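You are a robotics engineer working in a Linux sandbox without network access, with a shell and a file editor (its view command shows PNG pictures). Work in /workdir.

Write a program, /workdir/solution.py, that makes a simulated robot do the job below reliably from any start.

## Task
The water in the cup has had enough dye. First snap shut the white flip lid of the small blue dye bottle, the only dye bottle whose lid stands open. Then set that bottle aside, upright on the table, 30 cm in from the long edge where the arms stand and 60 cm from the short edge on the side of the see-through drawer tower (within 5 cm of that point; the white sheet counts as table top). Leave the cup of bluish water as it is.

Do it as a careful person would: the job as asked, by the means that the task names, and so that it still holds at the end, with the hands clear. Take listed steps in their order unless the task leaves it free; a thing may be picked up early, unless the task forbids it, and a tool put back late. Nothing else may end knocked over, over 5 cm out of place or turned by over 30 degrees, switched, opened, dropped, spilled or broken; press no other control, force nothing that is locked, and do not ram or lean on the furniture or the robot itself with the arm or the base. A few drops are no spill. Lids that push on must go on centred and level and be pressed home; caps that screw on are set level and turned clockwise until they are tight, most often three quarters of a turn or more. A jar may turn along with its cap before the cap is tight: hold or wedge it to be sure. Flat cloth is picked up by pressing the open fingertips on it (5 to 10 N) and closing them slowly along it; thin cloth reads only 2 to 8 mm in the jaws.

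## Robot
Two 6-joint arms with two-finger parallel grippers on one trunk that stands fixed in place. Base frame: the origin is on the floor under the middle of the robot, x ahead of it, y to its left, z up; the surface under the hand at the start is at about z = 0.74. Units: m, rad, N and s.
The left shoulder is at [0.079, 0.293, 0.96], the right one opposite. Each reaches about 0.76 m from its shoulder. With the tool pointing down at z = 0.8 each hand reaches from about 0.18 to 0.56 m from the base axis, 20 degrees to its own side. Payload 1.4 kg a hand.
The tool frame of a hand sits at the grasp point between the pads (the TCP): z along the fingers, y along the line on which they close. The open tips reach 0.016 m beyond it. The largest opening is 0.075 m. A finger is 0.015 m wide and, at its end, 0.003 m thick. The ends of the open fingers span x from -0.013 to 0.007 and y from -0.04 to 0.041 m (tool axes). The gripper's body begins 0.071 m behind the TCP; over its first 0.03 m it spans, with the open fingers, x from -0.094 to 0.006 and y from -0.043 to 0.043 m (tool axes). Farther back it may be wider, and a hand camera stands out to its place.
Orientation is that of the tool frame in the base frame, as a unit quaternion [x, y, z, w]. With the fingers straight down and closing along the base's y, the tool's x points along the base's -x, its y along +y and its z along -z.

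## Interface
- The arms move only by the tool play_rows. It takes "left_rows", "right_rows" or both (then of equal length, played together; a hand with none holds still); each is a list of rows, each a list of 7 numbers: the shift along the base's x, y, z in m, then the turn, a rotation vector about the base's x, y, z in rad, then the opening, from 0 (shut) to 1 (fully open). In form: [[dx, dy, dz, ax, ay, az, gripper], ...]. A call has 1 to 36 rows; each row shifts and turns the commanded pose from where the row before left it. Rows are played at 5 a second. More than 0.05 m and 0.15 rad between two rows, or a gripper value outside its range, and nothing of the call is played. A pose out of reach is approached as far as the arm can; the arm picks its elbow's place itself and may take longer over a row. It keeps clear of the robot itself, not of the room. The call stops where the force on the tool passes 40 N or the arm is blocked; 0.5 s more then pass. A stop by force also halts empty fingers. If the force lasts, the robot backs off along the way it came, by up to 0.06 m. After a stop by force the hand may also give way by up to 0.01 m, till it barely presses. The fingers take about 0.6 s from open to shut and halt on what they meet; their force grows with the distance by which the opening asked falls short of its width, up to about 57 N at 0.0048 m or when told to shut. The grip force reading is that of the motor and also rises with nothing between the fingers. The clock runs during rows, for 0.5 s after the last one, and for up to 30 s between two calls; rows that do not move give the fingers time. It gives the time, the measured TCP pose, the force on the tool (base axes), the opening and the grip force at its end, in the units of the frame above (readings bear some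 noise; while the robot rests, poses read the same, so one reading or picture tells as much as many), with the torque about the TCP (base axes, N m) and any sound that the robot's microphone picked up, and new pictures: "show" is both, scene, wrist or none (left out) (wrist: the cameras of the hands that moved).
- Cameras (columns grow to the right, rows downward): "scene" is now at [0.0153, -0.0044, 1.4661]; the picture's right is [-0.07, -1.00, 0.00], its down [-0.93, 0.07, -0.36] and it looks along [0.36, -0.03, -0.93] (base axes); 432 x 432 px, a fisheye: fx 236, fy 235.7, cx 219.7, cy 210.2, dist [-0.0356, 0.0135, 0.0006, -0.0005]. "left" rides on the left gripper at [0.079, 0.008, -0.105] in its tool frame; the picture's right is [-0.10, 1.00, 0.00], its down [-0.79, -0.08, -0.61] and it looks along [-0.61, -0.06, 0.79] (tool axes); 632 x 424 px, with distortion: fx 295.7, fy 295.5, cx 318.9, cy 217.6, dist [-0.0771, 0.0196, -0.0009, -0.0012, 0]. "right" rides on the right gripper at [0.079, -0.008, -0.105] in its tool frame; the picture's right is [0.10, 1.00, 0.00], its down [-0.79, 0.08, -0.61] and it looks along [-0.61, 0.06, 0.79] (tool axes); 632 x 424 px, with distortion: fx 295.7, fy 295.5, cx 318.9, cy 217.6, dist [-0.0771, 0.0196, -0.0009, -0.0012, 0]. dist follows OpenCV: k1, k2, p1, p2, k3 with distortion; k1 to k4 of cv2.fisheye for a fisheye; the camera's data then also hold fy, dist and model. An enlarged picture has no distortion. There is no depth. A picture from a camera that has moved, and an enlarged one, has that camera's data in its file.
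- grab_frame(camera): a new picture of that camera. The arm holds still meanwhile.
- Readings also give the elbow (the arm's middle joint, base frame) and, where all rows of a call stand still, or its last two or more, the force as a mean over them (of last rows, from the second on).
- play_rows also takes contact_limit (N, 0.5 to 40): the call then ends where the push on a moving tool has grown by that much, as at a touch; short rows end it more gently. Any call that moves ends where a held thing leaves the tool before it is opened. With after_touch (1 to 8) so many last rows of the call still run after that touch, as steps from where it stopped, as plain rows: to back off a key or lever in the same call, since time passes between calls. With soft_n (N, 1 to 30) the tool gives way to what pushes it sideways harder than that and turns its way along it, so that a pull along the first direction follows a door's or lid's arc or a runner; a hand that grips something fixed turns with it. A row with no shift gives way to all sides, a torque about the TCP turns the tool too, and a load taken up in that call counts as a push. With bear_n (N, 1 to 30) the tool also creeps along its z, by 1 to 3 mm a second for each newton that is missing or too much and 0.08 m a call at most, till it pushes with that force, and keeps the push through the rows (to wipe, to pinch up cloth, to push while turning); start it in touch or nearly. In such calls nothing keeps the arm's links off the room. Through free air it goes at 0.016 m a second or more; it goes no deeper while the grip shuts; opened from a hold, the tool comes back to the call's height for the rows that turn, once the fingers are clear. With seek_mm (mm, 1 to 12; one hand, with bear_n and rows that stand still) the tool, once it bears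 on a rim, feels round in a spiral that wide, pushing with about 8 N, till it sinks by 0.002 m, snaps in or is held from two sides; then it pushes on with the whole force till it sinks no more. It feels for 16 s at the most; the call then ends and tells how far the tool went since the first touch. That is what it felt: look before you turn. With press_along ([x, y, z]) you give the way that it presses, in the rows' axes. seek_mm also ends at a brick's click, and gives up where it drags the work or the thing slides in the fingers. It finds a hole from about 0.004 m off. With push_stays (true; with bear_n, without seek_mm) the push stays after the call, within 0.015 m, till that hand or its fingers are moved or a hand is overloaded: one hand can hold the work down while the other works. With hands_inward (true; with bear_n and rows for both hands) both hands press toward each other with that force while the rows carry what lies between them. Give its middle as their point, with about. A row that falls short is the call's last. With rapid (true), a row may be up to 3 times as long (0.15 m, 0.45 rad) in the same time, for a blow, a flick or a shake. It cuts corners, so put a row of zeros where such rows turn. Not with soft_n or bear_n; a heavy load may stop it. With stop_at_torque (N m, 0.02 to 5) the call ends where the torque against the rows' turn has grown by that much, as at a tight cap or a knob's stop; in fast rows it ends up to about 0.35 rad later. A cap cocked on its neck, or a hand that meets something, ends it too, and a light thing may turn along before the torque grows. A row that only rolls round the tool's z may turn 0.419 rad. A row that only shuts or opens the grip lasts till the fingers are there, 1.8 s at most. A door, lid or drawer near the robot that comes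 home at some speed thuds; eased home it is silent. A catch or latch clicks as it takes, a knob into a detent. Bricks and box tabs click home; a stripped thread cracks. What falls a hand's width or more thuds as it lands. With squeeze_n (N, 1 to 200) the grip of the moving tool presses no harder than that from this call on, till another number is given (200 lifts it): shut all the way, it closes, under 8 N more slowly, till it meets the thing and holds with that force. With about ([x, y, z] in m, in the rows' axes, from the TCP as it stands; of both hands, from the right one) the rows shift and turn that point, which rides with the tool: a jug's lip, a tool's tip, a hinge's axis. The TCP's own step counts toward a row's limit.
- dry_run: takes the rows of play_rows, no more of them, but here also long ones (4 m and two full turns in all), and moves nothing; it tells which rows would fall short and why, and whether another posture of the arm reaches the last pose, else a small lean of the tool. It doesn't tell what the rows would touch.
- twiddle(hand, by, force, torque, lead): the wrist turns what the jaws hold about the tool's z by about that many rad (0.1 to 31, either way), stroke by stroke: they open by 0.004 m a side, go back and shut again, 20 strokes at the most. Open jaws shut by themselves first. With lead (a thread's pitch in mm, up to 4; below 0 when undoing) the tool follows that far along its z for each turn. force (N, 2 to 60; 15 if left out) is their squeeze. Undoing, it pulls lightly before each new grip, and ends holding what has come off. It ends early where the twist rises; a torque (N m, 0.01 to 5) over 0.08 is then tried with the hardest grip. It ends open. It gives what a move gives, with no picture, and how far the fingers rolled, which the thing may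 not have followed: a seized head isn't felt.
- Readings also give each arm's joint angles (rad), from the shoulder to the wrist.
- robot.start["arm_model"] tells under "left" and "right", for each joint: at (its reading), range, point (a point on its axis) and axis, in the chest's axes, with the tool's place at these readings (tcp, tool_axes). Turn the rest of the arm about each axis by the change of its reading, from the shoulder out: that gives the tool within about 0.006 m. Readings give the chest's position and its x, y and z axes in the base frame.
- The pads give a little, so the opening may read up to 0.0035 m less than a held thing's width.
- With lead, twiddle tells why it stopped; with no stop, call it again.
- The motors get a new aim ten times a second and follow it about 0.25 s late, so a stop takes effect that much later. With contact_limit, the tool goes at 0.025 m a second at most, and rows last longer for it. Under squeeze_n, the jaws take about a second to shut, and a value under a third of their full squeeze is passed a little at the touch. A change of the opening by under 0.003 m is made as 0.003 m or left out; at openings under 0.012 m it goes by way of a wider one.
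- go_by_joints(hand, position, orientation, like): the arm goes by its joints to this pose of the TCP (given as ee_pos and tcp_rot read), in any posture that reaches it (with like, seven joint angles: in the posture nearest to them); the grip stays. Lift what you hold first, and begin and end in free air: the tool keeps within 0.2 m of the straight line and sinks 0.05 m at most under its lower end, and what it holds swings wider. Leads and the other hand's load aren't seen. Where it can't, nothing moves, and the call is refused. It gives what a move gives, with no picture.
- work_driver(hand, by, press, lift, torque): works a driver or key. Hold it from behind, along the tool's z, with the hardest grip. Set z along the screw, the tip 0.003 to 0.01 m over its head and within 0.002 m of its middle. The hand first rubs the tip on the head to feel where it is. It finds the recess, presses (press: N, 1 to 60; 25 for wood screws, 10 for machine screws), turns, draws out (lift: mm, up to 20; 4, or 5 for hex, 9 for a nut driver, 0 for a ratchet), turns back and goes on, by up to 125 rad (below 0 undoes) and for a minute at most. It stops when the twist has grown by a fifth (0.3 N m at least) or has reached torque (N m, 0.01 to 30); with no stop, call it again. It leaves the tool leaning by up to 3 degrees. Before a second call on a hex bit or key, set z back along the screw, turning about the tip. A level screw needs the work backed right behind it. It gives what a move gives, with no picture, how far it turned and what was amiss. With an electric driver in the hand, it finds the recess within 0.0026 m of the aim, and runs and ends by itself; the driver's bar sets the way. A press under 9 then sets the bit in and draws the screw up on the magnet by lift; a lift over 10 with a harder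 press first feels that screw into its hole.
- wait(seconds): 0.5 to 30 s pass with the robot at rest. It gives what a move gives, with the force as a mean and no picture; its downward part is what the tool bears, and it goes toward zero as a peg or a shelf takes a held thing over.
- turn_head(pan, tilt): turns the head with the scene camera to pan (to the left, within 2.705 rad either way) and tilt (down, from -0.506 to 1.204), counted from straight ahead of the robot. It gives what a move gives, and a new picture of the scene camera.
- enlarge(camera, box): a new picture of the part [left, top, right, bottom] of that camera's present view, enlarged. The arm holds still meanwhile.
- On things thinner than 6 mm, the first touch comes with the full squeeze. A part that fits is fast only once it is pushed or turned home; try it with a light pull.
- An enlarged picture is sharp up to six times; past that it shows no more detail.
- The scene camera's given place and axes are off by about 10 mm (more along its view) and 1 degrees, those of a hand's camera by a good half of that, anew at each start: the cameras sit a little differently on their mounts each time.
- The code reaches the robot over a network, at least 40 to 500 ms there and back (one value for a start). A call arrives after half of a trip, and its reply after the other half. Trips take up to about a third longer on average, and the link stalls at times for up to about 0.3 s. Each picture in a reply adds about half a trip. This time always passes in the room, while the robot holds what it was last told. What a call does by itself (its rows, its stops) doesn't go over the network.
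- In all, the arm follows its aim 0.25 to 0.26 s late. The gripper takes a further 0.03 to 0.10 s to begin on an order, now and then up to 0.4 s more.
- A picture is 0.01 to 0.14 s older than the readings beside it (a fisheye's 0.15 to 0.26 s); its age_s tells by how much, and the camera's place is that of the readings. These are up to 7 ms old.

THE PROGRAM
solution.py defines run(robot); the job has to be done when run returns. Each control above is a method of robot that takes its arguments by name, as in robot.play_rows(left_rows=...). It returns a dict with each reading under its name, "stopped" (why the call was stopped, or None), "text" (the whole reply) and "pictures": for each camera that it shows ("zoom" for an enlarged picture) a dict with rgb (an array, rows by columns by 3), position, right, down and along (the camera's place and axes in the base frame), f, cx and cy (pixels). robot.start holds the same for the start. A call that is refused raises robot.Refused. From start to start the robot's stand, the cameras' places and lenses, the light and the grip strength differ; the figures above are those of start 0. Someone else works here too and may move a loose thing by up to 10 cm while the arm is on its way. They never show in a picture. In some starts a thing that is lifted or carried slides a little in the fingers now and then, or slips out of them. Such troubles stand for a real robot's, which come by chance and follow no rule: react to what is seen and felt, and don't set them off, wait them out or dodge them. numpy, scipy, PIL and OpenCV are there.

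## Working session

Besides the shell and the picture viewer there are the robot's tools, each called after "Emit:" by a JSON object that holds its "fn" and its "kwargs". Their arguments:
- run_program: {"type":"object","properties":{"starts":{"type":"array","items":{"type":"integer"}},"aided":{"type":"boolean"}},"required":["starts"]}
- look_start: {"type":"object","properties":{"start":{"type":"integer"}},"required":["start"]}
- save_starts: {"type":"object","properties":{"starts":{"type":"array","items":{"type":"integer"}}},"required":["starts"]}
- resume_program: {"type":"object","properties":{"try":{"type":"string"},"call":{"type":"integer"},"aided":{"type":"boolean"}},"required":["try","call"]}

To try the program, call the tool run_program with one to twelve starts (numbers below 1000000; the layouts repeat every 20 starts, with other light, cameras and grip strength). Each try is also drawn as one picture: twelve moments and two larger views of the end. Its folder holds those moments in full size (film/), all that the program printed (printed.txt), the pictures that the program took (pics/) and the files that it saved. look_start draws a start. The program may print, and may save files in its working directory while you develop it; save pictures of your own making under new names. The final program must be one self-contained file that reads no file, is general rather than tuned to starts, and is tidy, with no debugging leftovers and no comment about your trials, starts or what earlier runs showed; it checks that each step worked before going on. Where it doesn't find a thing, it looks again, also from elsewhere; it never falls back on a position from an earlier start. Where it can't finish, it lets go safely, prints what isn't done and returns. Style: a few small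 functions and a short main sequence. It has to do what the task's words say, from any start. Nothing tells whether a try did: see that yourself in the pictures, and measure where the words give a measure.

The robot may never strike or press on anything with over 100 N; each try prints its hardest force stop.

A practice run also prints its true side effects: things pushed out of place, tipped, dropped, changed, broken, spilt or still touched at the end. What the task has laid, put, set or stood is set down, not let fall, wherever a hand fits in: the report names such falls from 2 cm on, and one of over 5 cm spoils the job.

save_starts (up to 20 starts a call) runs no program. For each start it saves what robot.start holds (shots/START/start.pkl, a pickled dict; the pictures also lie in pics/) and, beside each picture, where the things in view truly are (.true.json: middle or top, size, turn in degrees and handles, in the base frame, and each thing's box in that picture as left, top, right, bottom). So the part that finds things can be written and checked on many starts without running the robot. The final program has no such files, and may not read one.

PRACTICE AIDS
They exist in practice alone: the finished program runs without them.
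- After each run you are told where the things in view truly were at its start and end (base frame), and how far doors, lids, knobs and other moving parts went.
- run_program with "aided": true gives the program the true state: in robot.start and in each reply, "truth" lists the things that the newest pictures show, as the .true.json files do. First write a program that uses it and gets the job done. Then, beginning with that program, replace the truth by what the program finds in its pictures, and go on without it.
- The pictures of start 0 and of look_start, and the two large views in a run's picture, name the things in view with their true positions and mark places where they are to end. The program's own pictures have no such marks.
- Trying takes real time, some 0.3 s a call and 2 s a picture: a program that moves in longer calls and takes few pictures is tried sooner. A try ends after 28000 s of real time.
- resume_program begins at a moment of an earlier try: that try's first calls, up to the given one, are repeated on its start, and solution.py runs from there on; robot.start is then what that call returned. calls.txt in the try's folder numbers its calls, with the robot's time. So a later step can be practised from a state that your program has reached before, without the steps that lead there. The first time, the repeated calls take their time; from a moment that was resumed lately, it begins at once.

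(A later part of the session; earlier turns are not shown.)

```bash
cd /workdir && cat p3_hand.py dbg.py p4_job.py
```

```text
# ---------------------------------------------------------------- the robot

def zoom(robot, camera, view, point, half_height):
    """An enlarged picture round a point; half_height is in pixels of the plain view."""
    size = np.array(view['rgb'].shape[1::-1])
    half = size / size[1] * min(half_height, size[1] / 2 - 1)
    middle = np.clip(project(view, point), half, size - half)
    box = [int(edge) for edge in (*(middle - half), *(middle + half))]
    cam = dict(robot.enlarge(camera=camera, box=box)['pictures']['zoom'])
    cam['grey'] = cv2.GaussianBlur(np.log(cam['rgb'][..., :2].mean(2).astype(np.float32) + 25), (0, 0), 0.8)
    return cam


class Hand:
    """One arm. Places are those of the fingertips, as this arm reads them."""

    def __init__(self, robot, side):
        self.robot, self.side, self.reply = robot, side, robot.start
        self.home = np.array([0.24, 0.3 if side == 'left' else -0.24, 0.97])
        self.aim = self.tip, self.axes
        self.opening = 1.0
        self.clicked = False
        self.mount = np.zeros(3)    # error of the camera's given place, in tool axes

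    def read(self, name):
        return np.array(self.reply[f'{self.side}_{name}'])

    @property
    def axes(self):
        return Rotation.from_quat(self.read('tcp_rot')).as_matrix()

    @property
    def tip(self):
        return self.read('ee_pos') + TIP * self.axes[:, 2]

    def rows(self, tip, axes, step):
        old_tip, old_axes = self.aim
        shift = tip - old_tip - TIP * (axes[:, 2] - old_axes[:, 2])
        turn = rotvec(axes @ old_axes.T)
        n = int(np.clip(np.ceil(max(np.linalg.norm(shift) / step, np.linalg.norm(turn) / 0.12)), 1, 34))
        moving, still = [*(shift / n).tolist(), *(turn / n).tolist(), self.opening], [0] * 6 + [self.opening]
        return {self.side + '_rows': [moving] * n + [still] * 2}

    def move(self, tip, axes=None, step=30 * MM, **options):
        axes = self.aim[1] if axes is None else axes
        self.reply = self.robot.play_rows(**self.rows(tip, axes, step), **options)
        heard(self)  # dbg
        self.clicked |= 'click' in str(self.reply.get('heard'))
        fell_short = self.reply['stopped'] or 'out of reach' in self.reply['text']
        self.aim = (self.tip, self.axes) if fell_short else (tip, axes)
        if self.reply['stopped']:
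            raise Failure(f"the {self.side} hand was stopped: {self.reply['stopped']}")

    def settle(self, tip, axes=None, step=10 * MM, within=1.5 * MM):
        """Move, then make up for what the soft joints fall short."""
        self.move(tip, axes, step)
        for _ in range(4):
            if within < np.linalg.norm(tip - self.tip) < 25 * MM:
                self.move(self.aim[0] + 0.8 * (tip - self.tip), step=step)
        if np.linalg.norm(tip - self.tip) > 8 * MM:
            raise Failure(f'the {self.side} hand does not get to its place')

    def grip(self, opening):
        self.opening = opening
        self.move(self.aim[0], squeeze_n=15)

    def take(self, width):
        self.grip(0)
        if abs(self.read('grip_width') - width) > 4 * MM:
            raise Failure(f'the {self.side} hand did not get hold of the bottle')

    def park(self):
        self.move(self.home, tool(0, 0))

    def picture(self, point, half_height):
        """An enlarged picture of what lies within half_height of a point."""
        self.frame = self.robot.grab_frame(camera=self.side)  # dbg
        view = self.frame['pictures'][self.side]
        cam = zoom(self.robot, self.side, view, point, half_height * view['f'] / np.linalg.norm(point - view['position']))
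        cam['position'] = cam['position'] - self.axes @ self.mount
        return cam

    def calibrate(self, places):
        """Find the open fingertips in the hand's own picture, against the table."""
        found = []
        for place in places:
            self.move(np.array(place), tool(0, 0))
            found.append(finger_offset(self.picture(self.tip, 36 * MM), self.tip, self.axes, self.read('grip_width')))
            dprint('calib', self.side, (found[-1][0] * 1000).round(1), round(found[-1][1], 2))  # dbg
            if found[-1][1] > 0.5:
                break
        self.mount = max(found, key=lambda entry: entry[1])[0]

    def look(self, guess, radius=15 * MM, with_lid=True, slack=ANY_WAY):
        """The bottle's pose as this hand reads places."""
        self.cam = self.picture(guess[:3] - 25 * MM * UP, 45 * MM + radius)
        pose, share = locate(self.cam, guess, radius, with_lid, slack)
        note(self, self.cam, guess, pose, share, radius, with_lid, slack)  # dbg
        if share < (0.22 if slack is SIDEWAYS else 0.4):
            raise Failure(f'the {self.side} hand does not see the bottle where it was')
        return pose

    def beside(self, pose, offset):
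        """Where to send the tips to stand at an offset from the cap's top (mm; x toward the hinge, z up)."""
        return self.tip + tilt_of(pose).T @ (pose[:3] - self.tip) + rot(UP * pose[5]) @ np.array(offset) * MM


def turned(pose, azimuth, lean, roll=0):
    """Tool axes whose azimuth is counted from the bottle's hinge."""
    return tilt_of(pose) @ rot(UP * pose[5]) @ tool(azimuth, lean, roll)


def standing(pose):
    """The pose upright on the table."""
    return np.r_[pose[:2], TABLE_Z + CAP_HEIGHT, 0, 0, pose[5:]]


import pickle
np.set_printoptions(precision=4,suppress=True,linewidth=200)
DBG=[]
def dprint(*a):
    DBG.append(' '.join(str(x) for x in a));open('dbg.txt','a').write(DBG[-1]+'\n')
def draw(cam,x,with_lid=True,s=2):
    im=cv2.resize(cam['rgb'],None,fx=s,fy=s,interpolation=cv2.INTER_CUBIC);vis=visible(cam,x,with_lid);pts=outlines(cam,x)
    for k in vis:
        for u,v in project(cam,pts[k])[vis[k]]: cv2.circle(im,(int(round((u+.5)*s-.5)),int(round((v+.5)*s-.5))),1,(255,0,0),-1)
    u,v=(project(cam,x[:3]-tilt_of(x)[:,2]*0.025)*s).astype(int);r=int(0.055*cam['f']/np.linalg.norm(x[:3]-cam['position'])*s)
    return cv2.warpAffine(im,np.array([[200/r,0,200-u*200/r],[0,200/r,200-v*200/r]]),(400,400),flags=cv2.INTER_AREA)
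def thing(r,name):
    for t in r.get('truth') or []:
        if t['name']==name:return t
def state(r):
    l=thing(r,'blue dye lid');b=thing(r,'blue dye bottle');c=thing(r,'plastic cup')
    return (l and l.get('now'),b and (b['centre'],b['tilt'],b['yaw']),c and (c['centre'][:2],c['yaw'])) if b else ''
LOG=[]
def note(hand,cam,guess,pose,share,radius,with_lid,slack,view=None):
    n=len(LOG);LOG.append(n)
    e=dict(side=hand.side if hand else 'scene',pic={k:v for k,v in cam.items() if k!='grey'},view=view,guess=guess,pose=pose,share=share,radius=radius,with_lid=with_lid,slack=slack,truth=hand and hand.frame.get('truth'),tip=hand and hand.tip,axes=hand and hand.axes)
    cv2.imwrite(f'fit{n:03d}.jpg',draw(cam,pose,with_lid or not hand)[...,::-1])
    pickle.dump(e,open(f'look{n:03d}.pkl','wb'))
    dprint(n,e['side'],((hand.tip-pose[:3])@tilt_of(pose)@rot(UP*pose[5])*1000).round(1) if hand else '','at',(pose[:3]*1000).round(),np.degrees(pose[3:]).round(),round(share,2),state(hand.frame) if hand else '')
KEYS=set()
def heard(h):
    if not KEYS: KEYS.update(h.reply)
    new={k:v for k,v in h.reply.items() if k not in KEYS and 'allow' not in k and 'so far' not in k}
    if new or h.reply['stopped']: dprint('  >>',h.side,h.reply['time'],new,h.reply['stopped'])
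# ---------------------------------------------------------------- the steps
HOLDING, CLOSING = (180, -22), (186, 52, -90)
LID_PATH = [(24, 0, -2), (20, 0, 15), (10, 0, 16), (-4, 0, 16)]
HANDY_AZIMUTH = np.radians(210)
CARRY_LEAN, CARRY_HEIGHT = 36, 20 * MM


def survey(robot, near):
    """Search the table with the head camera. Gives the bottle's pose and the way from it to the goal."""
    tiles = [np.array([x, y]) for x in np.arange(0.35, 0.7, 0.15) for y in np.arange(-0.3, 0.5, 0.15)]
    for pan in (0, -0.3):
        view = robot.turn_head(pan=pan, tilt=1.2)['pictures']['scene']
        for place in [near[:2], *sorted(tiles, key=lambda tile: np.linalg.norm(tile - near[:2]))]:
            guess = standing(np.r_[place, 0, 0, 0, HANDY_AZIMUTH, 0])
            cam = zoom(robot, 'scene', view, guess[:3] - 25 * MM * UP, 38)
            found = locate(cam, guess, 0.09, True), locate_lid(cam, locate(cam, guess, 0.09, False)[0])
            pose, share = max(found, key=lambda entry: entry[1])
            dprint('shut/open', [(round(q, 2), np.degrees(p[5:]).round()) for p, q in found])  # dbg
            note(None, cam, guess, pose, share, 0.09, True, ANY_WAY, view)  # dbg
            if share > 0.5 and has_blue_stripe(cam, pose):
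                return standing(pose), (goal_on_table(view, pose[2] - CAP_HEIGHT) - pose[:3]) * [1, 1, 0]
    raise Failure('the blue dye bottle was not found')


def hold_cap(hand, pose):
    """Take the cap from above, with the fingers leaning away from the lid's path."""
    hand.move(hand.beside(pose, (-25, -75, 35)), turned(pose, *HOLDING))
    pose = hand.look(pose, 40 * MM)
    hand.settle(hand.beside(pose, (0, 0, 28)), turned(pose, *HOLDING))
    for _ in range(3):
        pose = hand.look(pose, slack=SIDEWAYS)
        place = hand.beside(pose, (0, 0, -9))
        if np.linalg.norm(place - hand.tip) < 3 * MM:
            break
        hand.settle(place)
    hand.take(23 * MM)


def swing_lid(hand, pose):
    """Swing the lid over with the shut fingertips, from underneath to on top of it."""
    pose = hand.look(pose, 40 * MM, with_lid=False)
    for offset in ((55, 0, 5), (47, 0, -6)):
        hand.settle(hand.beside(pose, offset), turned(pose, *CLOSING))
        pose = hand.look(pose, with_lid=False)
    for offset in LID_PATH:
        hand.settle(hand.beside(pose, offset), step=4 * MM, within=2.5 * MM)


def press_lid(hand):
    """Press down in small steps till the catch clicks."""
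    for _ in range(14):
        if not hand.clicked:
            hand.move(hand.aim[0] - 2.5 * MM * UP)
            dprint('press', hand.read('contact_force'), (hand.tip * 1000).round(1), ((hand.aim[0] - hand.tip) * 1000).round(1), state(hand.robot.grab_frame(camera='right')))  # dbg
    hand.move(hand.tip + 12 * MM * UP, step=4 * MM)
    hand.move(hand.aim[0] - 70 * MM * hand.axes[:, 2], step=15 * MM)
    if not hand.clicked:
        raise Failure('the lid does not click shut')


def shut_lid(robot, left, right, near):
    pose, _ = survey(robot, near)
    near[:] = pose[:2]
    right.opening = 0
    right.move(pose[:3] + [0, -0.09, 0.12], tool(30, 20, -45))
    right.move(right.beside(pose, (65, 10, 40)), turned(pose, *CLOSING))
    if pose[6] > AJAR:
        hold_cap(left, pose)
    swing_lid(right, pose)
    left.grip(1)
    press_lid(right)


def take_body(hand, pose, axes):
    """Take the standing bottle by its label. Gives its pose as the hand reads it."""
    def place(back):
        return hand.beside(pose, (0, 0, -40)) + axes[:, 2] * (8 * MM - back)

    hand.move(place(0.13), axes)
    pose = hand.look(pose, 40 * MM)
    hand.settle(place(0.06), tilt_of(pose) @ axes)
    for _ in range(3):
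        pose = hand.look(pose)
        if np.linalg.norm(place(0) - hand.tip) < 4 * MM:
            break
        hand.settle(place(0))
    hand.take(31 * MM)
    return pose


def carry(hand, pose, way):
    """Take the bottle along a level way and stand it there."""
    middle = pose[:3] + way / 2
    axes = tool(np.degrees(np.arctan2(middle[1] + 0.3, middle[0] - 0.06)), CARRY_LEAN)
    pose = take_body(hand, pose, axes)
    held = hand.look(pose)
    start = hand.tip
    hand.settle(start + CARRY_HEIGHT * UP, within=3 * MM)
    hand.settle(start + CARRY_HEIGHT * UP + way, step=15 * MM, within=3 * MM)
    held[:3] += hand.tip - start
    held = hand.look(held, 25 * MM)
    floor = hand.tip[2] - (held[2] - pose[2])
    hand.move(np.r_[hand.aim[0][:2], floor + 3 * MM], step=4 * MM)
    for _ in range(6):
        if hand.tip[2] > floor - 1.5 * MM:
            hand.move(hand.aim[0] - 3 * MM * UP)
    dprint('down', ((hand.tip[2] - floor) * 1000).round(1), ((hand.aim[0] - hand.tip) * 1000).round(1))  # dbg


def set_aside(robot, left, right, near):
    for _ in range(3):
        pose, way = survey(robot, near)
        near[:] = pose[:2] + way[:2]
        dprint('way', (way * 1000).round())  # dbg
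        if np.linalg.norm(way) < 25 * MM:
            return
        carry(right, pose, way)
        withdraw(right)
    raise Failure('the bottle does not stand at its place')


def withdraw(hand):
    """Let go, draw the fingers back and up, and park."""
    if np.linalg.norm(hand.tip - hand.home) < 30 * MM:
        return
    if hand.read('grip_width') > 10 * MM:
        hand.grip(1)
    rise = TABLE_Z + 0.11 - hand.tip[2]
    if rise > 0:
        hand.move(hand.tip + rise * UP - 0.03 * hand.axes[:, 2] * [1, 1, 0], step=10 * MM)
    hand.move(np.r_[hand.tip[:2] + [0, 0.06 * np.sign(hand.home[1])], TABLE_Z + 0.17], tool(0, 0))
    hand.opening = 1
    hand.park()


def attempt(step, robot, left, right, near):
    """Do a step, starting it afresh where it goes wrong."""
    for _ in range(4):
        try:
            step(robot, left, right, near)
            return True
        except (Failure, robot.Refused) as trouble:
            print(trouble)
        finally:
            withdraw(left)
            withdraw(right)
    return False


def run(robot):
    left, right = Hand(robot, 'left'), Hand(robot, 'right')
    left.calibrate([left.home, (0.3, 0.25, 0.93)])
    right.calibrate([(0.36, -0.08, 0.93), (0.4, -0.15, 0.93)])
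    left.park()
    right.park()
    near = np.array([0.38, 0.0])
    if not attempt(shut_lid, robot, left, right, near):
        print('Not done: the lid is not shut and the bottle is not set aside.')
    elif not attempt(set_aside, robot, left, right, near):
        print('Not done: the lid is shut, but the bottle is not set aside.')
```

Emit:
{"fn": "run_program", "kwargs": {"starts": [0,1,8,11], "aided": true}}

```text
start 0: the program ran to its end; ended at 217 s after 115 calls; force stops 0; side effects: none; picture: runs/015_start0/film.png
truly, at the start (base frame, m): blue dye lid middle [0.3, 0.049, 0.816], turned to 150.0 degrees (shut 0.0, open 165.0); blue dye bottle middle [0.322, 0.06, 0.775], turned 118.0 degrees; table middle top [0.54, 0.145, 0.74], turned 90.0 degrees; bottle cap middle [0.322, 0.06, 0.805], turned 118.0 degrees; plastic cup middle [0.411, 0.128, 0.764], turned 90.0 degrees; small measuring spoon middle [0.368, 0.241, 0.745], turned 58.0 degrees; poster board middle [0.436, 0.144, 0.74], its own corners [[0.614, -0.135, 0.74], [0.614, 0.423, 0.74], [0.259, 0.424, 0.74], [0.258, -0.134, 0.74]], 100% lying open; rose scent vial middle [0.302, -0.006, 0.768], turned 115.0 degrees; big measuring spoon middle [0.445, 0.232, 0.751], turned 12.0 degrees; vial cap middle [0.325, -0.3, 0.746], turned 90.0 degrees; stir stick middle [0.66, 0.04, 0.741], turned -110.0 degrees; citric acid tub lid middle [0.302, -0.445, 0.824], turned 100.0 degrees; spare cup middle [0.72, 0.16, 0.763], turned 90.0 degrees; citric acid tub middle [0.302, -0.445, 0.784], turned 100.0 degrees; spare cup middle [0.735, 0.26, 0.763], turned 90.0 degrees
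truly, at the end (base frame, m): blue dye lid middle [0.3, 0.049, 0.816], turned to 150.1 degrees (shut 0.0, open 165.0); blue dye bottle middle [0.322, 0.06, 0.775], turned 118.0 degrees; table middle top [0.54, 0.145, 0.74], turned 90.0 degrees; vial cap middle [0.325, -0.3, 0.746], turned 90.0 degrees; citric acid tub lid middle [0.302, -0.445, 0.824], turned 100.0 degrees; red dye lid middle [0.3, 0.505, 0.815], turned to -0.0 degrees (shut 0.0, open 165.0); small measuring spoon middle [0.368, 0.241, 0.745], turned 58.0 degrees; citric acid tub middle [0.302, -0.445, 0.784], turned 100.0 degrees; red dye bottle middle [0.3, 0.505, 0.774], turned 78.0 degrees; bottle cap middle [0.322, 0.06, 0.805], turned 118.0 degrees; plastic cup middle [0.411, 0.128, 0.764], turned 90.0 degrees; rose scent vial middle [0.302, -0.006, 0.768], turned 115.0 degrees; big measuring spoon middle [0.445, 0.232, 0.751], turned 12.0 degrees; yellow dye bottle middle [0.308, 0.557, 0.774], turned 87.0 degrees; poster board middle [0.436, 0.144, 0.74], its own corners [[0.614, -0.135, 0.74], [0.614, 0.423, 0.74], [0.259, 0.424, 0.74], [0.258, -0.134, 0.74]], 100% lying open; baking soda tub lid middle [0.308, -0.555, 0.824], turned 110.0 degrees
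truly, parts that move: blue dye lid turns from 0 (shut) to 165 (open) degrees: 150 at the start, 150 to 150.1 on the way, 150.1 at the end; red dye lid turns from 0 (shut) to 165 (open) degrees: -0 at the start, -0 to -0 on the way, -0 at the end; yellow dye lid turns from 0 (shut) to 165 (open) degrees: -0 at the start, -0 to -0 on the way, -0 at the end; green dye lid turns from 0 (shut) to 165 (open) degrees: -0 at the start, -0 to -0 on the way, -0 at the end; lamp head turns from 0 (shut) to 45 (open) degrees: 0.2 at the start, 0.2 to 0.2 on the way, 0.2 at the end
the right hand does not get to its place
the right hand does not get to its place
the right hand does not get to its place
the right hand does not get to its place
Not done: the lid is not shut and the bottle is not set aside.

start 1: the program ran to its end; ended at 286 s after 136 calls; force stops 0; side effects: none; picture: runs/015_start1/film.png
truly, at the start (base frame, m): blue dye lid middle [0.3, -0.001, 0.816], turned to 150.0 degrees (shut 0.0, open 165.0); blue dye bottle middle [0.322, 0.01, 0.775], turned 118.0 degrees; table middle top [0.54, 0.095, 0.74], turned 90.0 degrees; bottle cap middle [0.322, 0.01, 0.805], turned 118.0 degrees; plastic cup middle [0.411, 0.078, 0.764], turned 90.0 degrees; small measuring spoon middle [0.368, 0.191, 0.745], turned 58.0 degrees; rose scent vial middle [0.302, -0.056, 0.768], turned 115.0 degrees; poster board middle [0.436, 0.094, 0.74], its own corners [[0.614, -0.185, 0.74], [0.614, 0.373, 0.74], [0.259, 0.374, 0.74], [0.258, -0.184, 0.74]], 100% lying open; big measuring spoon middle [0.445, 0.182, 0.751], turned 12.0 degrees; lamp head middle [0.496, 0.38, 1.025], turned to 0.2 degrees (shut 0.0, open 45.0); vial cap middle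 [0.325, -0.35, 0.746], turned 90.0 degrees; red dye bottle middle [0.3, 0.455, 0.774], turned 78.0 degrees; stir stick middle [0.66, -0.01, 0.741], turned -110.0 degrees; citric acid tub lid middle [0.302, -0.495, 0.824], turned 100.0 degrees; citric acid tub middle [0.302, -0.495, 0.784], turned 100.0 degrees; spare cup middle [0.72, 0.11, 0.763], turned 90.0 degrees
truly, at the end (base frame, m): blue dye lid middle [0.302, -0.003, 0.816], turned to 150.1 degrees (shut 0.0, open 165.0); blue dye bottle middle [0.324, 0.009, 0.775], turned 119.0 degrees; table middle top [0.54, 0.095, 0.74], turned 90.0 degrees; red dye lid middle [0.3, 0.455, 0.815], turned to -0.0 degrees (shut 0.0, open 165.0); red dye bottle middle [0.3, 0.455, 0.774], turned 78.0 degrees; vial cap middle [0.325, -0.35, 0.746], turned 90.0 degrees; yellow dye lid middle [0.308, 0.507, 0.815], turned to -0.0 degrees (shut 0.0, open 165.0); small measuring spoon middle [0.368, 0.191, 0.745], turned 58.0 degrees; rose scent vial middle [0.302, -0.055, 0.768], turned 115.0 degrees; citric acid tub lid middle [0.302, -0.495, 0.824], turned 100.0 degrees; yellow dye bottle middle [0.308, 0.507, 0.774], turned 87.0 degrees; bottle cap middle [0.324, 0.009, 0.805], turned 119.0 degrees; citric acid tub middle [0.302, -0.495, 0.784], turned 100.0 degrees; green dye bottle middle [0.3, 0.559, 0.774], turned 96.0 degrees; big measuring spoon middle [0.445, 0.182, 0.751], turned 12.0 degrees; plastic cup middle [0.412, 0.077, 0.764], turned 74.0 degrees
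truly, parts that move: blue dye lid turns from 0 (shut) to 165 (open) degrees: 150 at the start, 150 to 150.1 on the way, 150.1 at the end; lamp head turns from 0 (shut) to 45 (open) degrees: 0.2 at the start, 0.2 to 0.2 on the way, 0.2 at the end; lamp button slides from 0 (shut) to 2 (open) mm: -0 at the start, -0 to -0 on the way, -0 at the end; red dye lid turns from 0 (shut) to 165 (open) degrees: -0 at the start, -0 to -0 on the way, -0 at the end; yellow dye lid turns from 0 (shut) to 165 (open) degrees: -0 at the start, -0 to -0 on the way, -0 at the end; green dye lid turns from 0 (shut) to 165 (open) degrees: -0 at the start, -0 to -0 on the way, -0 at the end
the right hand does not get to its place
the right hand does not get to its place
the right hand does not get to its place
the right hand does not get to its place
Not done: the lid is not shut and the bottle is not set aside.

start 8: the program ran to its end; ended at 166 s after 102 calls; force stops 0; side effects: none; picture: runs/015_start8/film.png
truly, at the start (base frame, m): blue dye lid middle [0.35, 0.049, 0.816], turned to 150.0 degrees (shut 0.0, open 165.0); blue dye bottle middle [0.372, 0.06, 0.775], turned 118.0 degrees; table middle top [0.59, 0.145, 0.74], turned 90.0 degrees; bottle cap middle [0.372, 0.06, 0.805], turned 118.0 degrees; rose scent vial middle [0.352, -0.005, 0.768], turned 115.0 degrees; plastic cup middle [0.461, 0.128, 0.764], turned 90.0 degrees; vial cap middle [0.375, -0.3, 0.746], turned 90.0 degrees; small measuring spoon middle [0.418, 0.241, 0.745], turned 58.0 degrees; poster board middle [0.486, 0.145, 0.74], its own corners [[0.664, -0.134, 0.74], [0.664, 0.423, 0.74], [0.309, 0.424, 0.74], [0.308, -0.134, 0.74]], 100% lying open; big measuring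 spoon middle [0.495, 0.232, 0.751], turned 12.0 degrees; citric acid tub lid middle [0.352, -0.445, 0.824], turned 100.0 degrees; lamp head middle [0.546, 0.43, 1.025], turned to 0.2 degrees (shut 0.0, open 45.0); citric acid tub middle [0.352, -0.445, 0.784], turned 100.0 degrees; red dye lid middle [0.35, 0.505, 0.815], turned to -0.0 degrees (shut 0.0, open 165.0); glass mixing bowl middle [0.515, -0.435, 0.783], turned 90.0 degrees; red dye bottle middle [0.35, 0.505, 0.774], turned 78.0 degrees
truly, at the end (base frame, m): blue dye lid middle [0.587, 0.004, 0.816], turned to -0.0 degrees (shut 0.0, open 165.0); blue dye bottle middle [0.586, 0.004, 0.775], turned 117.0 degrees; table middle top [0.59, 0.145, 0.74], turned 90.0 degrees; vial cap middle [0.375, -0.3, 0.746], turned 90.0 degrees; citric acid tub lid middle [0.352, -0.445, 0.824], turned 100.0 degrees; citric acid tub middle [0.352, -0.445, 0.784], turned 100.0 degrees; small measuring spoon middle [0.418, 0.241, 0.745], turned 58.0 degrees; red dye bottle middle [0.35, 0.505, 0.774], turned 78.0 degrees; lamp head middle [0.546, 0.43, 1.025], turned to 0.2 degrees (shut 0.0, open 45.0); rose scent vial middle [0.352, -0.005, 0.768], turned 115.0 degrees; yellow dye bottle middle [0.358, 0.557, 0.774], turned 87.0 degrees; plastic cup middle [0.463, 0.126, 0.764], turned 105.0 degrees; baking soda tub lid middle [0.358, -0.555, 0.824], turned 110.0 degrees; big measuring spoon middle [0.495, 0.232, 0.751], turned 12.0 degrees; green dye lid middle [0.35, 0.609, 0.815], turned to -0.0 degrees (shut 0.0, open 165.0); poster board middle [0.486, 0.145, 0.74], its own corners [[0.664, -0.134, 0.74], [0.664, 0.423, 0.74], [0.309, 0.424, 0.74], [0.308, -0.134, 0.74]], 100% lying open
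truly, parts that move: blue dye lid turns from 0 (shut) to 165 (open) degrees: 150 at the start, -0 to 150.1 on the way, -0 at the end; lamp head turns from 0 (shut) to 45 (open) degrees: 0.2 at the start, 0.2 to 0.2 on the way, 0.2 at the end; red dye lid turns from 0 (shut) to 165 (open) degrees: -0 at the start, -0 to -0 on the way, -0 at the end; yellow dye lid turns from 0 (shut) to 165 (open) degrees: -0 at the start, -0 to -0 on the way, -0 at the end; green dye lid turns from 0 (shut) to 165 (open) degrees: -0 at the start, -0 to -0 on the way, -0 at the end

start 11: the program ran to its end; ended at 201 s after 120 calls; force stops 0; side effects: none; picture: runs/015_start11/film.png
truly, at the start (base frame, m): blue dye lid middle [0.35, 0.049, 0.816], turned to 150.0 degrees (shut 0.0, open 165.0); blue dye bottle middle [0.372, 0.06, 0.775], turned 118.0 degrees; table middle top [0.59, 0.145, 0.74], turned 90.0 degrees; rose scent vial middle [0.352, -0.006, 0.768], turned 115.0 degrees; bottle cap middle [0.372, 0.06, 0.805], turned 118.0 degrees; plastic cup middle [0.461, 0.128, 0.764], turned 90.0 degrees; small measuring spoon middle [0.418, 0.241, 0.745], turned 58.0 degrees; vial cap middle [0.375, -0.3, 0.746], turned 90.0 degrees; poster board middle [0.486, 0.144, 0.74], its own corners [[0.664, -0.135, 0.74], [0.664, 0.423, 0.74], [0.309, 0.424, 0.74], [0.308, -0.134, 0.74]], 100% lying open; big measuring spoon middle [0.495, 0.232, 0.751], turned 12.0 degrees; lamp head middle [0.546, 0.43, 1.025], turned to 0.2 degrees (shut 0.0, open 45.0); citric acid tub lid middle [0.352, -0.445, 0.824], turned 100.0 degrees; citric acid tub middle [0.352, -0.445, 0.784], turned 100.0 degrees; red dye bottle middle [0.35, 0.505, 0.774],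 turned 78.0 degrees; glass mixing bowl middle [0.515, -0.435, 0.783], turned 90.0 degrees
truly, at the end (base frame, m): blue dye lid middle [0.592, -0.039, 0.816], turned to -0.0 degrees (shut 0.0, open 165.0); blue dye bottle middle [0.592, -0.039, 0.775], turned 94.0 degrees; table middle top [0.59, 0.145, 0.74], turned 90.0 degrees; vial cap middle [0.375, -0.3, 0.746], turned 90.0 degrees; citric acid tub lid middle [0.352, -0.445, 0.824], turned 100.0 degrees; small measuring spoon middle [0.418, 0.241, 0.745], turned 58.0 degrees; citric acid tub middle [0.352, -0.445, 0.784], turned 100.0 degrees; lamp head middle [0.546, 0.43, 1.025], turned to 0.2 degrees (shut 0.0, open 45.0); rose scent vial middle [0.352, -0.006, 0.768], turned 115.0 degrees; plastic cup middle [0.463, 0.124, 0.764], turned 93.0 degrees; big measuring spoon middle [0.495, 0.232, 0.751], turned 12.0 degrees; baking soda tub lid middle [0.358, -0.555, 0.824], turned 110.0 degrees; poster board middle [0.486, 0.144, 0.74], its own corners [[0.664, -0.135, 0.74], [0.664, 0.423, 0.74], [0.309, 0.424, 0.74], [0.308, -0.134, 0.74]], 100% lying open; green dye bottle middle [0.35, 0.609, 0.774], turned 96.0 degrees; glass mixing bowl middle [0.515, -0.435, 0.783], turned 90.0 degrees; baking soda tub middle [0.358, -0.555, 0.784], turned 110.0 degrees
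truly, parts that move: blue dye lid turns from 0 (shut) to 165 (open) degrees: 150 at the start, -0 to 150.1 on the way, -0 at the end; lamp head turns from 0 (shut) to 45 (open) degrees: 0.2 at the start, 0.2 to 0.2 on the way, 0.2 at the end; red dye lid turns from 0 (shut) to 165 (open) degrees: -0 at the start, -0 to -0 on the way, -0 at the end; yellow dye lid turns from 0 (shut) to 165 (open) degrees: -0 at the start, -0 to -0 on the way, -0 at the end; green dye lid turns from 0 (shut) to 165 (open) degrees: -0 at the start, -0 to -0 on the way, -0 at the end
the right hand was stopped: stopped in row 4 (right hand): the held thing left the tool; the commanded pose is now the measured one
```

```bash
cd /workdir && for s in 0 1 8 11; do echo == $s; cat runs/015_start$s/dbg.txt | cut -c1-220 | head -70; done
```

```text
== 0
calib left [ 2.  -0.1 -5.4] 0.68
calib right [ 10.8   5.4 -11.1] 0.49
calib right [ 11.    5.7 -11. ] 0.47
shut/open [(np.float32(0.51), array([210.,  16.])), (np.float32(0.64), array([208., 153.]))]
0 scene  at [329.  57. 818.] [ -1.   1. 208. 153.] 0.64 
blueness [ 0.09 -0.04]
table 0.69 0.41 0.5 0.252 -0.599
1 left [-34.4 -77.4  37.7] at [322.  53. 812.] [ -1.  -3. 208. 150.] 0.7 (150.0, ([0.322, 0.06, 0.775], 0, 118.0), ([0.411, 0.128], 90.0))
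2 left [-3.1 -3.2 27.8] at [320.  50. 811.] [ -1.  -3. 208. 150.] 0.59 (150.0, ([0.322, 0.06, 0.775], 0, 118.0), ([0.411, 0.128], 90.0))
3 left [-0.4  0.7 -8.3] at [319.  51. 810.] [ -1.  -3. 209. 150.] 0.51 (150.0, ([0.322, 0.06, 0.775], 0, 118.0), ([0.411, 0.128], 90.0))
4 right [56.  25.  33.7] at [313.  71. 824.] [  5.   0. 208. 153.] 0.68 (150.0, ([0.322, 0.06, 0.775], 0, 118.0), ([0.411, 0.128], 90.0))
  >> right 46.5 {'right hand out of reach, approached as far as the arm can': "row 3 (row 3: the arm would meet the robot's body; short by 0.01 m and 0.017 rad)"} None
shut/open [(np.float32(0.5), array([210.,   6.])), (np.float32(0.62), array([208., 152.]))]
5 scene  at [329.  57. 818.] [ -1.   1. 208. 152.] 0.62 
blueness [ 0.08 -0.05]
table 0.69 0.42 0.5 0.252 -0.617
6 left [-33.8 -76.5  38.8] at [322.  53. 811.] [ -1.  -2. 208. 150.] 0.68 (150.0, ([0.322, 0.06, 0.775], 0, 118.0), ([0.411, 0.128], 90.0))
7 left [-3.9 -3.1 27.6] at [320.  50. 810.] [ -1.  -2. 208. 150.] 0.59 (150.0, ([0.322, 0.06, 0.775], 0, 118.0), ([0.411, 0.128], 90.0))
8 left [-0.9  0.8 -8.4] at [318.  51. 810.] [ -1.  -2. 209. 150.] 0.48 (150.0, ([0.322, 0.06, 0.775], 0, 118.0), ([0.411, 0.128], 90.0))
9 right [56.9 26.2 28.1] at [313.  69. 824.] [  6.   1. 208. 152.] 0.65 (150.0, ([0.322, 0.06, 0.775], 1, 118.0), ([0.411, 0.128], 90.0))
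  >> right 97.8 {'right hand out of reach, approached as far as the arm can': "row 2 (row 2: the arm would meet the robot's body; short by 0.009 m and 0.017 rad)"} None
shut/open [(np.float32(0.53), array([210.,  37.])), (np.float32(0.62), array([208., 153.]))]
10 scene  at [329.  57. 818.] [ -1.   1. 208. 153.] 0.62 
blueness [ 0.08 -0.05]
table 0.69 0.42 0.5 0.252 -0.62
11 left [-35.4 -76.3  38.9] at [322.  52. 811.] [ -1.  -2. 209. 150.] 0.67 (150.0, ([0.322, 0.06, 0.775], 0, 118.0), ([0.411, 0.128], 90.0))
12 left [-3.8 -2.1 27.4] at [320.  49. 810.] [ -1.  -2. 208. 150.] 0.57 (150.0, ([0.322, 0.06, 0.775], 0, 118.0), ([0.411, 0.128], 90.0))
13 left [-0.9  0.4 -8.8] at [318.  51. 809.] [ -1.  -2. 208. 150.] 0.47 (150.0, ([0.322, 0.06, 0.775], 0, 118.0), ([0.411, 0.128], 90.0))
14 right [55.7 25.  27.5] at [312.  70. 823.] [  5.   0. 208. 153.] 0.67 (150.0, ([0.321, 0.06, 0.775], 0, 118.0), ([0.411, 0.128], 90.0))
  >> right 149.2 {'right hand out of reach, approached as far as the arm can': "row 1 (row 1: the arm would meet the robot's body; short by 0.004 m and 0.0 rad)"} None
shut/open [(np.float32(0.49), array([210.,  11.])), (np.float32(0.63), array([208., 154.]))]
15 scene  at [330.  57. 816.] [ -1.   1. 208. 154.] 0.63 
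blueness [ 0.09 -0.05]
table 0.69 0.4 0.5 0.252 -0.617
16 left [-35.2 -74.2  37.7] at [322.  53. 811.] [ -1.  -2. 208. 150.] 0.66 (150.0, ([0.322, 0.06, 0.775], 0, 118.0), ([0.411, 0.128], 90.0))
17 left [-2.6 -3.3 27.9] at [320.  50. 810.] [ -1.  -2. 208. 150.] 0.58 (150.0, ([0.322, 0.06, 0.775], 0, 118.0), ([0.411, 0.128], 90.0))
18 left [-0.6 -0.3 -8. ] at [318.  51. 810.] [ -1.  -2. 208. 150.] 0.49 (150.0, ([0.322, 0.06, 0.775], 0, 118.0), ([0.411, 0.128], 90.0))
19 right [55.8 27.2 28.3] at [313.  70. 824.] [  5.   0. 208. 154.] 0.7 (150.0, ([0.322, 0.06, 0.774], 0, 118.0), ([0.411, 0.128], 90.0))
  >> right 200.1 {'right hand out of reach, approached as far as the arm can': "row 2 (row 2: the arm would meet the robot's body; short by 0.01 m and 0.017 rad)"} None
== 1
calib left [ 0.9 -0.2  1.5] 0.63
calib right [1.3 2.4 0.9] 0.65
shut/open [(np.float32(0.55), array([210.,  -0.])), (np.float32(0.66), array([208., 153.]))]
0 scene  at [329.  18. 812.] [  0.   1. 208. 153.] 0.66 
blueness [ 0.1  -0.07]
table 0.72 0.5 -0.5 0.252 -0.623
1 left [-41.8 -85.2  33.9] at [320.   2. 821.] [ -4.  -0. 208. 150.] 0.72 (150.0, ([0.322, 0.01, 0.775], 0, 118.0), ([0.411, 0.078], 90.0))
2 left [-1.1  0.2 20.9] at [317.   3. 820.] [ -4.  -0. 209. 150.] 0.43 (150.0, ([0.322, 0.01, 0.775], 0, 118.0), ([0.411, 0.078], 90.0))
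3 left [ 0.1  0.  -9.6] at [317.   5. 820.] [ -4.  -0. 206. 150.] 0.42 (150.0, ([0.322, 0.01, 0.775], 0, 118.0), ([0.411, 0.078], 90.0))
4 right [54.4 10.1 39.8] at [320.  15. 814.] [  0.   1. 208. 153.] 0.72 (150.0, ([0.322, 0.01, 0.775], 0, 118.0), ([0.411, 0.078], 89.0))
  >> right 58.8 {'right hand out of reach, approached as far as the arm can': "row 2 (row 2: the arm would meet the robot's body; short by 0.005 m and 0.0 rad)"} None
  >> right 59.9 {'right hand out of reach, approached as far as the arm can': "row 1 (row 1: the arm would meet the robot's body; short by 0.009 m and 0.0 rad)"} None
  >> right 61.0 {'right hand out of reach, approached as far as the arm can': "row 1 (row 1: the arm would meet the robot's body; short by 0.009 m and 0.0 rad)"} None
  >> right 62.1 {'right hand out of reach, approached as far as the arm can': "row 1 (row 1: the arm would meet the robot's body; short by 0.009 m and 0.0 rad)"} None
  >> right 63.2 {'right hand out of reach, approached as far as the arm can': "row 1 (row 1: the arm would meet the robot's body; short by 0.01 m and 0.0 rad)"} None
shut/open [(np.float32(0.52), array([210.,  17.])), (np.float32(0.67), array([207., 153.]))]
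5 scene  at [329.  18. 812.] [  0.   1. 207. 153.] 0.67 
blueness [ 0.1  -0.07]
table 0.72 0.45 0.0 0.252 -0.638
6 left [-41.2 -84.2  33.5] at [320.   3. 821.] [ -4.  -0. 207. 150.] 0.74 (150.0, ([0.322, 0.011, 0.775], 0, 117.0), ([0.411, 0.078], 84.0))
7 left [-2.1  1.1 22.8] at [318.   3. 820.] [ -4.  -0. 208. 150.] 0.38 (150.0, ([0.322, 0.011, 0.775], 0, 117.0), ([0.411, 0.078], 84.0))
8 left [-0.1  0.2 -8.6] at [317.   5. 820.] [ -4.  -0. 206. 150.] 0.45 (150.0, ([0.322, 0.011, 0.775], 0, 117.0), ([0.411, 0.078], 84.0))
9 right [54.5  7.2 39.7] at [321.  14. 814.] [  1.   1. 207. 153.] 0.69 (150.0, ([0.322, 0.01, 0.775], 1, 117.0), ([0.411, 0.078], 84.0))
  >> right 129.6 {'right hand out of reach, approached as far as the arm can': "row 2 (row 2: the arm would meet the robot's body; short by 0.004 m and 0.0 rad)"} None
  >> right 130.8 {'right hand out of reach, approached as far as the arm can': "row 1 (row 1: the arm would meet the robot's body; short by 0.01 m and 0.0 rad)"} None
  >> right 131.8 {'right hand out of reach, approached as far as the arm can': "row 1 (row 1: the arm would meet the robot's body; short by 0.01 m and 0.0 rad)"} None
  >> right 132.9 {'right hand out of reach, approached as far as the arm can': "row 1 (row 1: the arm would meet the robot's body; short by 0.009 m and 0.0 rad)"} None
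  >> right 134.0 {'right hand out of reach, approached as far as the arm can': "row 1 (row 1: the arm would meet the robot's body; short by 0.009 m and 0.0 rad)"} None
shut/open [(np.float32(0.55), array([210.,   0.])), (np.float32(0.68), array([208., 153.]))]
10 scene  at [329.  18. 813.] [  0.   1. 208. 153.] 0.68 
blueness [ 0.09 -0.07]
table 0.72 0.36 -0.5 0.249 -0.638
11 left [-40.  -87.6  29.8] at [320.   2. 821.] [ -4.  -0. 207. 150.] 0.72 (150.1, ([0.323, 0.01, 0.775], 0, 118.0), ([0.411, 0.078], 84.0))
12 left [-2.4  0.8 21.8] at [318.   3. 820.] [ -4.  -0. 209. 150.] 0.4 (150.1, ([0.323, 0.01, 0.775], 0, 118.0), ([0.411, 0.078], 84.0))
13 left [ 1.1  0.  -9.6] at [318.   5. 820.] [ -4.  -0. 206. 150.] 0.42 (150.1, ([0.323, 0.01, 0.775], 0, 118.0), ([0.411, 0.078], 84.0))
14 right [54.8  8.6 36.7] at [322.  14. 813.] [  1.   1. 208. 153.] 0.71 (150.1, ([0.323, 0.009, 0.775], 1, 118.0), ([0.411, 0.078], 84.0))
  >> right 197.3 {'right hand out of reach, approached as far as the arm can': "row 2 (row 2: the arm would meet the robot's body; short by 0.006 m and 0.0 rad)"} None
  >> right 198.4 {'right hand out of reach, approached as far as the arm can': "row 1 (row 1: the arm would meet the robot's body; short by 0.009 m and 0.0 rad)"} None
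  >> right 199.5 {'right hand out of reach, approached as far as the arm can': "row 1 (row 1: the arm would meet the robot's body; short by 0.009 m and 0.0 rad)"} None
  >> right 200.6 {'right hand out of reach, approached as far as the arm can': "row 1 (row 1: the arm would meet the robot's body; short by 0.009 m and 0.0 rad)"} None
  >> right 201.7 {'right hand out of reach, approached as far as the arm can': "row 1 (row 1: the arm would meet the robot's body; short by 0.01 m and 0.0 rad)"} None
shut/open [(np.float32(0.58), array([210.,  -0.])), (np.float32(0.68), array([209., 153.]))]
15 scene  at [332.  16. 810.] [  0.   1. 209. 153.] 0.68 
blueness [ 0.08 -0.07]
table 0.72 0.45 0.0 0.252 -0.656
16 left [-40.5 -83.2  29.8] at [321.   1. 821.] [ -4.  -0. 209. 150.] 0.67 (150.1, ([0.324, 0.009, 0.775], 0, 119.0), ([0.411, 0.078], 84.0))
17 left [-2.   1.  22.1] at [319.   1. 820.] [ -4.  -0. 211. 150.] 0.4 (150.1, ([0.324, 0.009, 0.775], 0, 119.0), ([0.411, 0.078], 84.0))
18 left [-1.2  0.5 -9. ] at [319.   4. 820.] [ -4.  -0. 210. 150.] 0.46 (150.1, ([0.324, 0.009, 0.775], 0, 119.0), ([0.411, 0.078], 84.0))
19 right [56.6 10.5 36.8] at [322.  14. 814.] [  0.   0. 209. 153.] 0.71 (150.1, ([0.324, 0.009, 0.775], 1, 119.0), ([0.412, 0.078], 83.0))
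  >> right 261.9 {'right hand out of reach, approached as far as the arm can': "row 2 (row 2: the arm would meet the robot's body; short by 0.009 m and 0.0 rad)"} None
  >> right 263.0 {'right hand out of reach, approached as far as the arm can': "row 1 (row 1: the arm would meet the robot's body; short by 0.01 m and 0.0 rad)"} None
  >> right 264.1 {'right hand out of reach, approached as far as the arm can': "row 1 (row 1: the arm would meet the robot's body; short by 0.01 m and 0.0 rad)"} None
  >> right 265.2 {'right hand out of reach, approached as far as the arm can': "row 1 (row 1: the arm would meet the robot's body; short by 0.01 m and 0.0 rad)"} None
  >> right 266.3 {'right hand out of reach, approached as far as the arm can': "row 1 (row 1: the arm would meet the robot's body; short by 0.009 m and 0.0 rad)"} None
== 8
calib left [-0.4  1.5 -9.3] 0.63
calib right [ 3.1 -1.1  1.1] 0.56
shut/open [(np.float32(0.56), array([210.,   2.])), (np.float32(0.71), array([209., 150.]))]
0 scene  at [374.  77. 805.] [  1.   1. 209. 150.] 0.71 
blueness [ 0.16 -0.08]
table 0.75 0.42 -0.5 0.291 -0.581
1 left [-39.6 -94.2  34.5] at [372.  56. 815.] [ -2.   1. 210. 150.] 0.74 (150.0, ([0.372, 0.06, 0.775], 0, 118.0), ([0.461, 0.128], 90.0))
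2 left [-2.8  2.2 26.6] at [369.  57. 815.] [ -2.   1. 209. 150.] 0.66 (150.0, ([0.372, 0.06, 0.775], 0, 118.0), ([0.461, 0.128], 90.0))
3 left [-0.9  0.1 -8.7] at [370.  58. 815.] [ -2.   1. 209. 150.] 0.72 (150.0, ([0.372, 0.06, 0.775], 0, 118.0), ([0.461, 0.128], 90.0))
4 right [45.5 22.4 20.5] at [355.  81. 839.] [  6.  -3. 209. 150.] 0.69 (150.0, ([0.372, 0.06, 0.775], 0, 118.0), ([0.461, 0.128], 91.0))
5 right [51.5 -1.5  4.8] at [351.  77. 839.] [  7.  -2. 209. 150.] 0.67 (150.0, ([0.372, 0.06, 0.775], 0, 118.0), ([0.461, 0.128], 98.0))
6 right [46.7 -2.5 -6. ] at [352.  75. 838.] [  7.  -2. 209. 150.] 0.65 (150.1, ([0.372, 0.06, 0.774], 0, 118.0), ([0.461, 0.128], 98.0))
press [-1.2 -1.3  2.1] [354.8  74.5 853.1] [-0.3  0.8 -2.1] (35.7, ([0.372, 0.06, 0.775], 0, 118.0), ([0.463, 0.126], 98.0))
press [-0.8 -1.4  1. ] [354.8  74.3 849.4] [-0.2  1.  -1. ] (24.0, ([0.372, 0.06, 0.775], 0, 118.0), ([0.463, 0.126], 101.0))
press [-1.3 -1.8  2.7] [354.5  74.7 847.1] [ 0.   0.7 -1.2] (13.8, ([0.372, 0.06, 0.775], 0, 118.0), ([0.463, 0.126], 103.0))
press [-0.9 -1.4  2.3] [355.1  74.7 845.9] [-0.5  0.6 -2.5] (9.1, ([0.372, 0.06, 0.775], 0, 118.0), ([0.463, 0.126], 105.0))
  >> right 82.2 {'heard': 'click'} None
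press [-0.8 -2.   2.5] [355.1  75.8 844.6] [-0.6 -0.5 -3.7] (-0.0, ([0.372, 0.06, 0.775], 0, 118.0), ([0.463, 0.126], 105.0))
shut/open [(np.float32(0.72), array([210.,  -1.])), (np.float32(0.43), array([192., 161.]))]
7 scene  at [379.  78. 797.] [  0.   2. 210.  -1.] 0.72 
blueness [ 0.16 -0.08]
table 0.75 0.44 -0.5 0.294 -0.587
way [215. -70.  -0.]
8 right [64.9 23.7 41.1] at [370.  86. 835.] [  4.  -3. 210.   4.] 0.64 (-0.0, ([0.372, 0.06, 0.775], 0, 118.0), ([0.463, 0.126], 105.0))
9 right [27.5  7.2 -1. ] at [365.  84. 833.] [  4.  -3. 210.   4.] 0.64 (-0.0, ([0.372, 0.06, 0.775], 0, 118.0), ([0.463, 0.126], 105.0))
10 right [ -7.6  -1.9 -46.2] at [361.  78. 831.] [  5.  -4. 210.   0.] 0.63 (-0.0, ([0.372, 0.06, 0.775], 0, 118.0), ([0.463, 0.126], 105.0))
11 right [-11.5  -1.4 -45.8] at [359.  79. 831.] [  5.  -4. 210.  -1.] 0.63 (-0.0, ([0.372, 0.061, 0.775], 0, 117.0), ([0.463, 0.126], 105.0))
12 right [-11.9  -1.3 -46.2] at [574.   9. 852.] [  4.  -5. 210.  -1.] 0.66 (-0.0, ([0.58, 0.0, 0.797], 2, 117.0), ([0.463, 0.126], 105.0))
down -0.8 [ -6.3  -3.4 -14.2]
  >> right 160.8 {'right hand out of reach, approached as far as the arm can': "row 4 (row 4: the arm can't take that pose from this posture; short by 0.009 m and 0.105 rad)"} None
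shut/open [(np.float32(0.71), array([210.,  -2.])), (np.float32(0.66), array([171.,  43.]))]
13 scene  at [591.  19. 804.] [  1.   2. 210.  -2.] 0.71 
blueness [ 0.27 -0.09]
table 0.75 0.39 -0.5 0.291 -0.584
way [ 1. -8. -0.]
== 11
calib left [ 8.2  3.1 -4.7] 0.6
calib right [-8.3  1.9 10.8] 0.56
shut/open [(np.float32(0.56), array([210.,  -0.])), (np.float32(0.68), array([208., 152.]))]
0 scene  at [377.  56. 792.] [ -1.   1. 208. 152.] 0.68 
blueness [ 0.09 -0.14]
table 0.77 0.44 0.0 0.297 -0.638
1 left [-29.1 -69.4  32.9] at [367.  59. 818.] [ -2.   2. 207. 150.] 0.68 (150.0, ([0.372, 0.06, 0.775], 0, 118.0), ([0.461, 0.128], 90.0))
2 left [ 2.  -0.4 26. ] at [370.  60. 818.] [ -2.   2. 207. 150.] 0.54 (150.0, ([0.372, 0.06, 0.775], 0, 118.0), ([0.461, 0.128], 90.0))
3 left [  1.6   0.5 -10.3] at [371.  63. 819.] [ -2.   2. 207. 150.] 0.51 (150.0, ([0.372, 0.06, 0.775], 0, 118.0), ([0.461, 0.128], 90.0))
4 right [64.2 26.3 30.9] at [371.  69. 822.] [ -2.  -3. 208. 152.] 0.65 (150.0, ([0.372, 0.061, 0.775], 1, 117.0), ([0.461, 0.13], 90.0))
5 right [53.4 -0.3  5.7] at [369.  70. 823.] [ -2.  -3. 208. 152.] 0.65 (150.0, ([0.372, 0.061, 0.775], 1, 117.0), ([0.461, 0.13], 94.0))
6 right [46.9 -2.3 -5.8] at [370.  69. 823.] [ -2.  -3. 208. 152.] 0.64 (150.1, ([0.371, 0.061, 0.775], 1, 117.0), ([0.461, 0.13], 94.0))
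press [-2.4 -2.8  1.2] [371.8  68.9 835.2] [ 2.7  2.5 -1.1] (14.0, ([0.371, 0.061, 0.775], 0, 115.0), ([0.46, 0.13], 94.0))
  >> right 72.6 {'heard': 'click'} None
press [-1.2 -2.2  2.1] [373.3  68.7 833. ] [ 1.2  2.7 -1.4] (-0.0, ([0.371, 0.061, 0.775], 0, 115.0), ([0.461, 0.13], 94.0))
shut/open [(np.float32(0.73), array([210.,  -1.])), (np.float32(0.46), array([193., 153.]))]
7 scene  at [379.  57. 785.] [ -1.   2. 210.  -1.] 0.73 
blueness [ 0.06 -0.15]
table 0.77 0.46 0.0 0.3 -0.641
way [221. -98.  -0.]
8 right [79.  20.2 51.3] at [375.  66. 820.] [ -1.  -2. 210.  -0.] 0.71 (-0.0, ([0.371, 0.061, 0.775], 0, 115.0), ([0.461, 0.13], 94.0))
9 right [32.1  3.   4. ] at [375.  68. 817.] [ -2.  -2. 210.   3.] 0.72 (-0.0, ([0.371, 0.061, 0.775], 0, 115.0), ([0.461, 0.13], 94.0))
10 right [ -6.6  -1.9 -45.6] at [372.  68. 817.] [ -2.  -2. 210.   2.] 0.68 (-0.0, ([0.371, 0.061, 0.775], 0, 115.0), ([0.461, 0.13], 94.0))
11 right [ -8.8  -1.4 -46. ] at [370.  68. 818.] [ -1.  -3. 210.   0.] 0.66 (-0.0, ([0.37, 0.062, 0.775], 0, 114.0), ([0.461, 0.13], 94.0))
  >> right 129.8 {'stopped in row 4 (right hand)': 'the held thing left the tool; the commanded pose is now the measured one'} stopped in row 4 (right hand): the held thing left the tool; the commanded pose is now the me
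  >> right 135.9 {'right hand out of reach, approached as far as the arm can': 'row 8 (row 8: joint 4 at its end (1 is at the shoulder); short by 0.005 m and 0.052 rad)'} None
shut/open [(np.float32(0.2), array([210.,   9.])), (np.float32(0.19), array([172.,  54.]))]
12 scene  at [680.   5. 758.] [  1.   3. 210.   9.] 0.2 
shut/open [(np.float32(0.18), array([210.,  24.])), (np.float32(0.41), array([161., 135.]))]
13 scene  at [625.  -5. 820.] [  1.   3. 161. 135.] 0.41 
shut/open [(np.float32(0.69), array([210.,   1.])), (np.float32(0.51), array([183., 173.]))]
14 scene  at [416.  49. 779.] [ -1.   2. 210.   1.] 0.69 
blueness [ 0.11 -0.14]
table 0.77 0.39 0.0 0.3 -0.647
way [184. -96.  -0.]
15 right [70.9 20.1 51.1] at [408.  59. 817.] [ -2.  -2. 210.  -1.] 0.71 (-0.0, ([0.403, 0.053, 0.775], 0, 91.0), ([0.463, 0.124], 89.0))
16 right [30.4  2.3  3.3] at [406.  61. 817.] [ -2.  -2. 210.  16.] 0.61 (-0.0, ([0.403, 0.053, 0.775], 0, 91.0), ([0.463, 0.124], 89.0))
17 right [ -6.6  -2.8 -46.3] at [406.  61. 816.] [ -2.  -1. 210.  15.] 0.59 (-0.0, ([0.403, 0.053, 0.775], 0, 91.0), ([0.463, 0.124], 89.0))
18 right [ -7.6  -0.8 -46.3] at [404.  63. 816.] [ -2.  -2. 210.   4.] 0.66 (-0.0, ([0.402, 0.055, 0.775], 0, 92.0), ([0.463, 0.124], 89.0))
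19 right [ -9.8  -0.6 -47.6] at [584. -36. 837.] [ -2.  -3. 210.   0.] 0.65 (-0.0, ([0.584, -0.042, 0.796], 1, 94.0), ([0.463, 0.124], 89.0))
down -0.8 [ -7.   -2.6 -14.2]
  >> right 196.1 {'right hand out of reach, approached as far as the arm can': "row 4 (row 4: the arm can't take that pose from this posture; short by 0.01 m and 0.105 rad)"} None
shut/open [(np.float32(0.75), array([210.,  -2.])), (np.float32(0.75), array([170.,  46.]))]
20 scene  at [618. -48. 771.] [ -0.   3. 170.  46.] 0.75 
blueness [ 0.26 -0.16]
table 0.77 0.39 0.0 0.303 -0.653
way [-15.  -5.  -0.]
```

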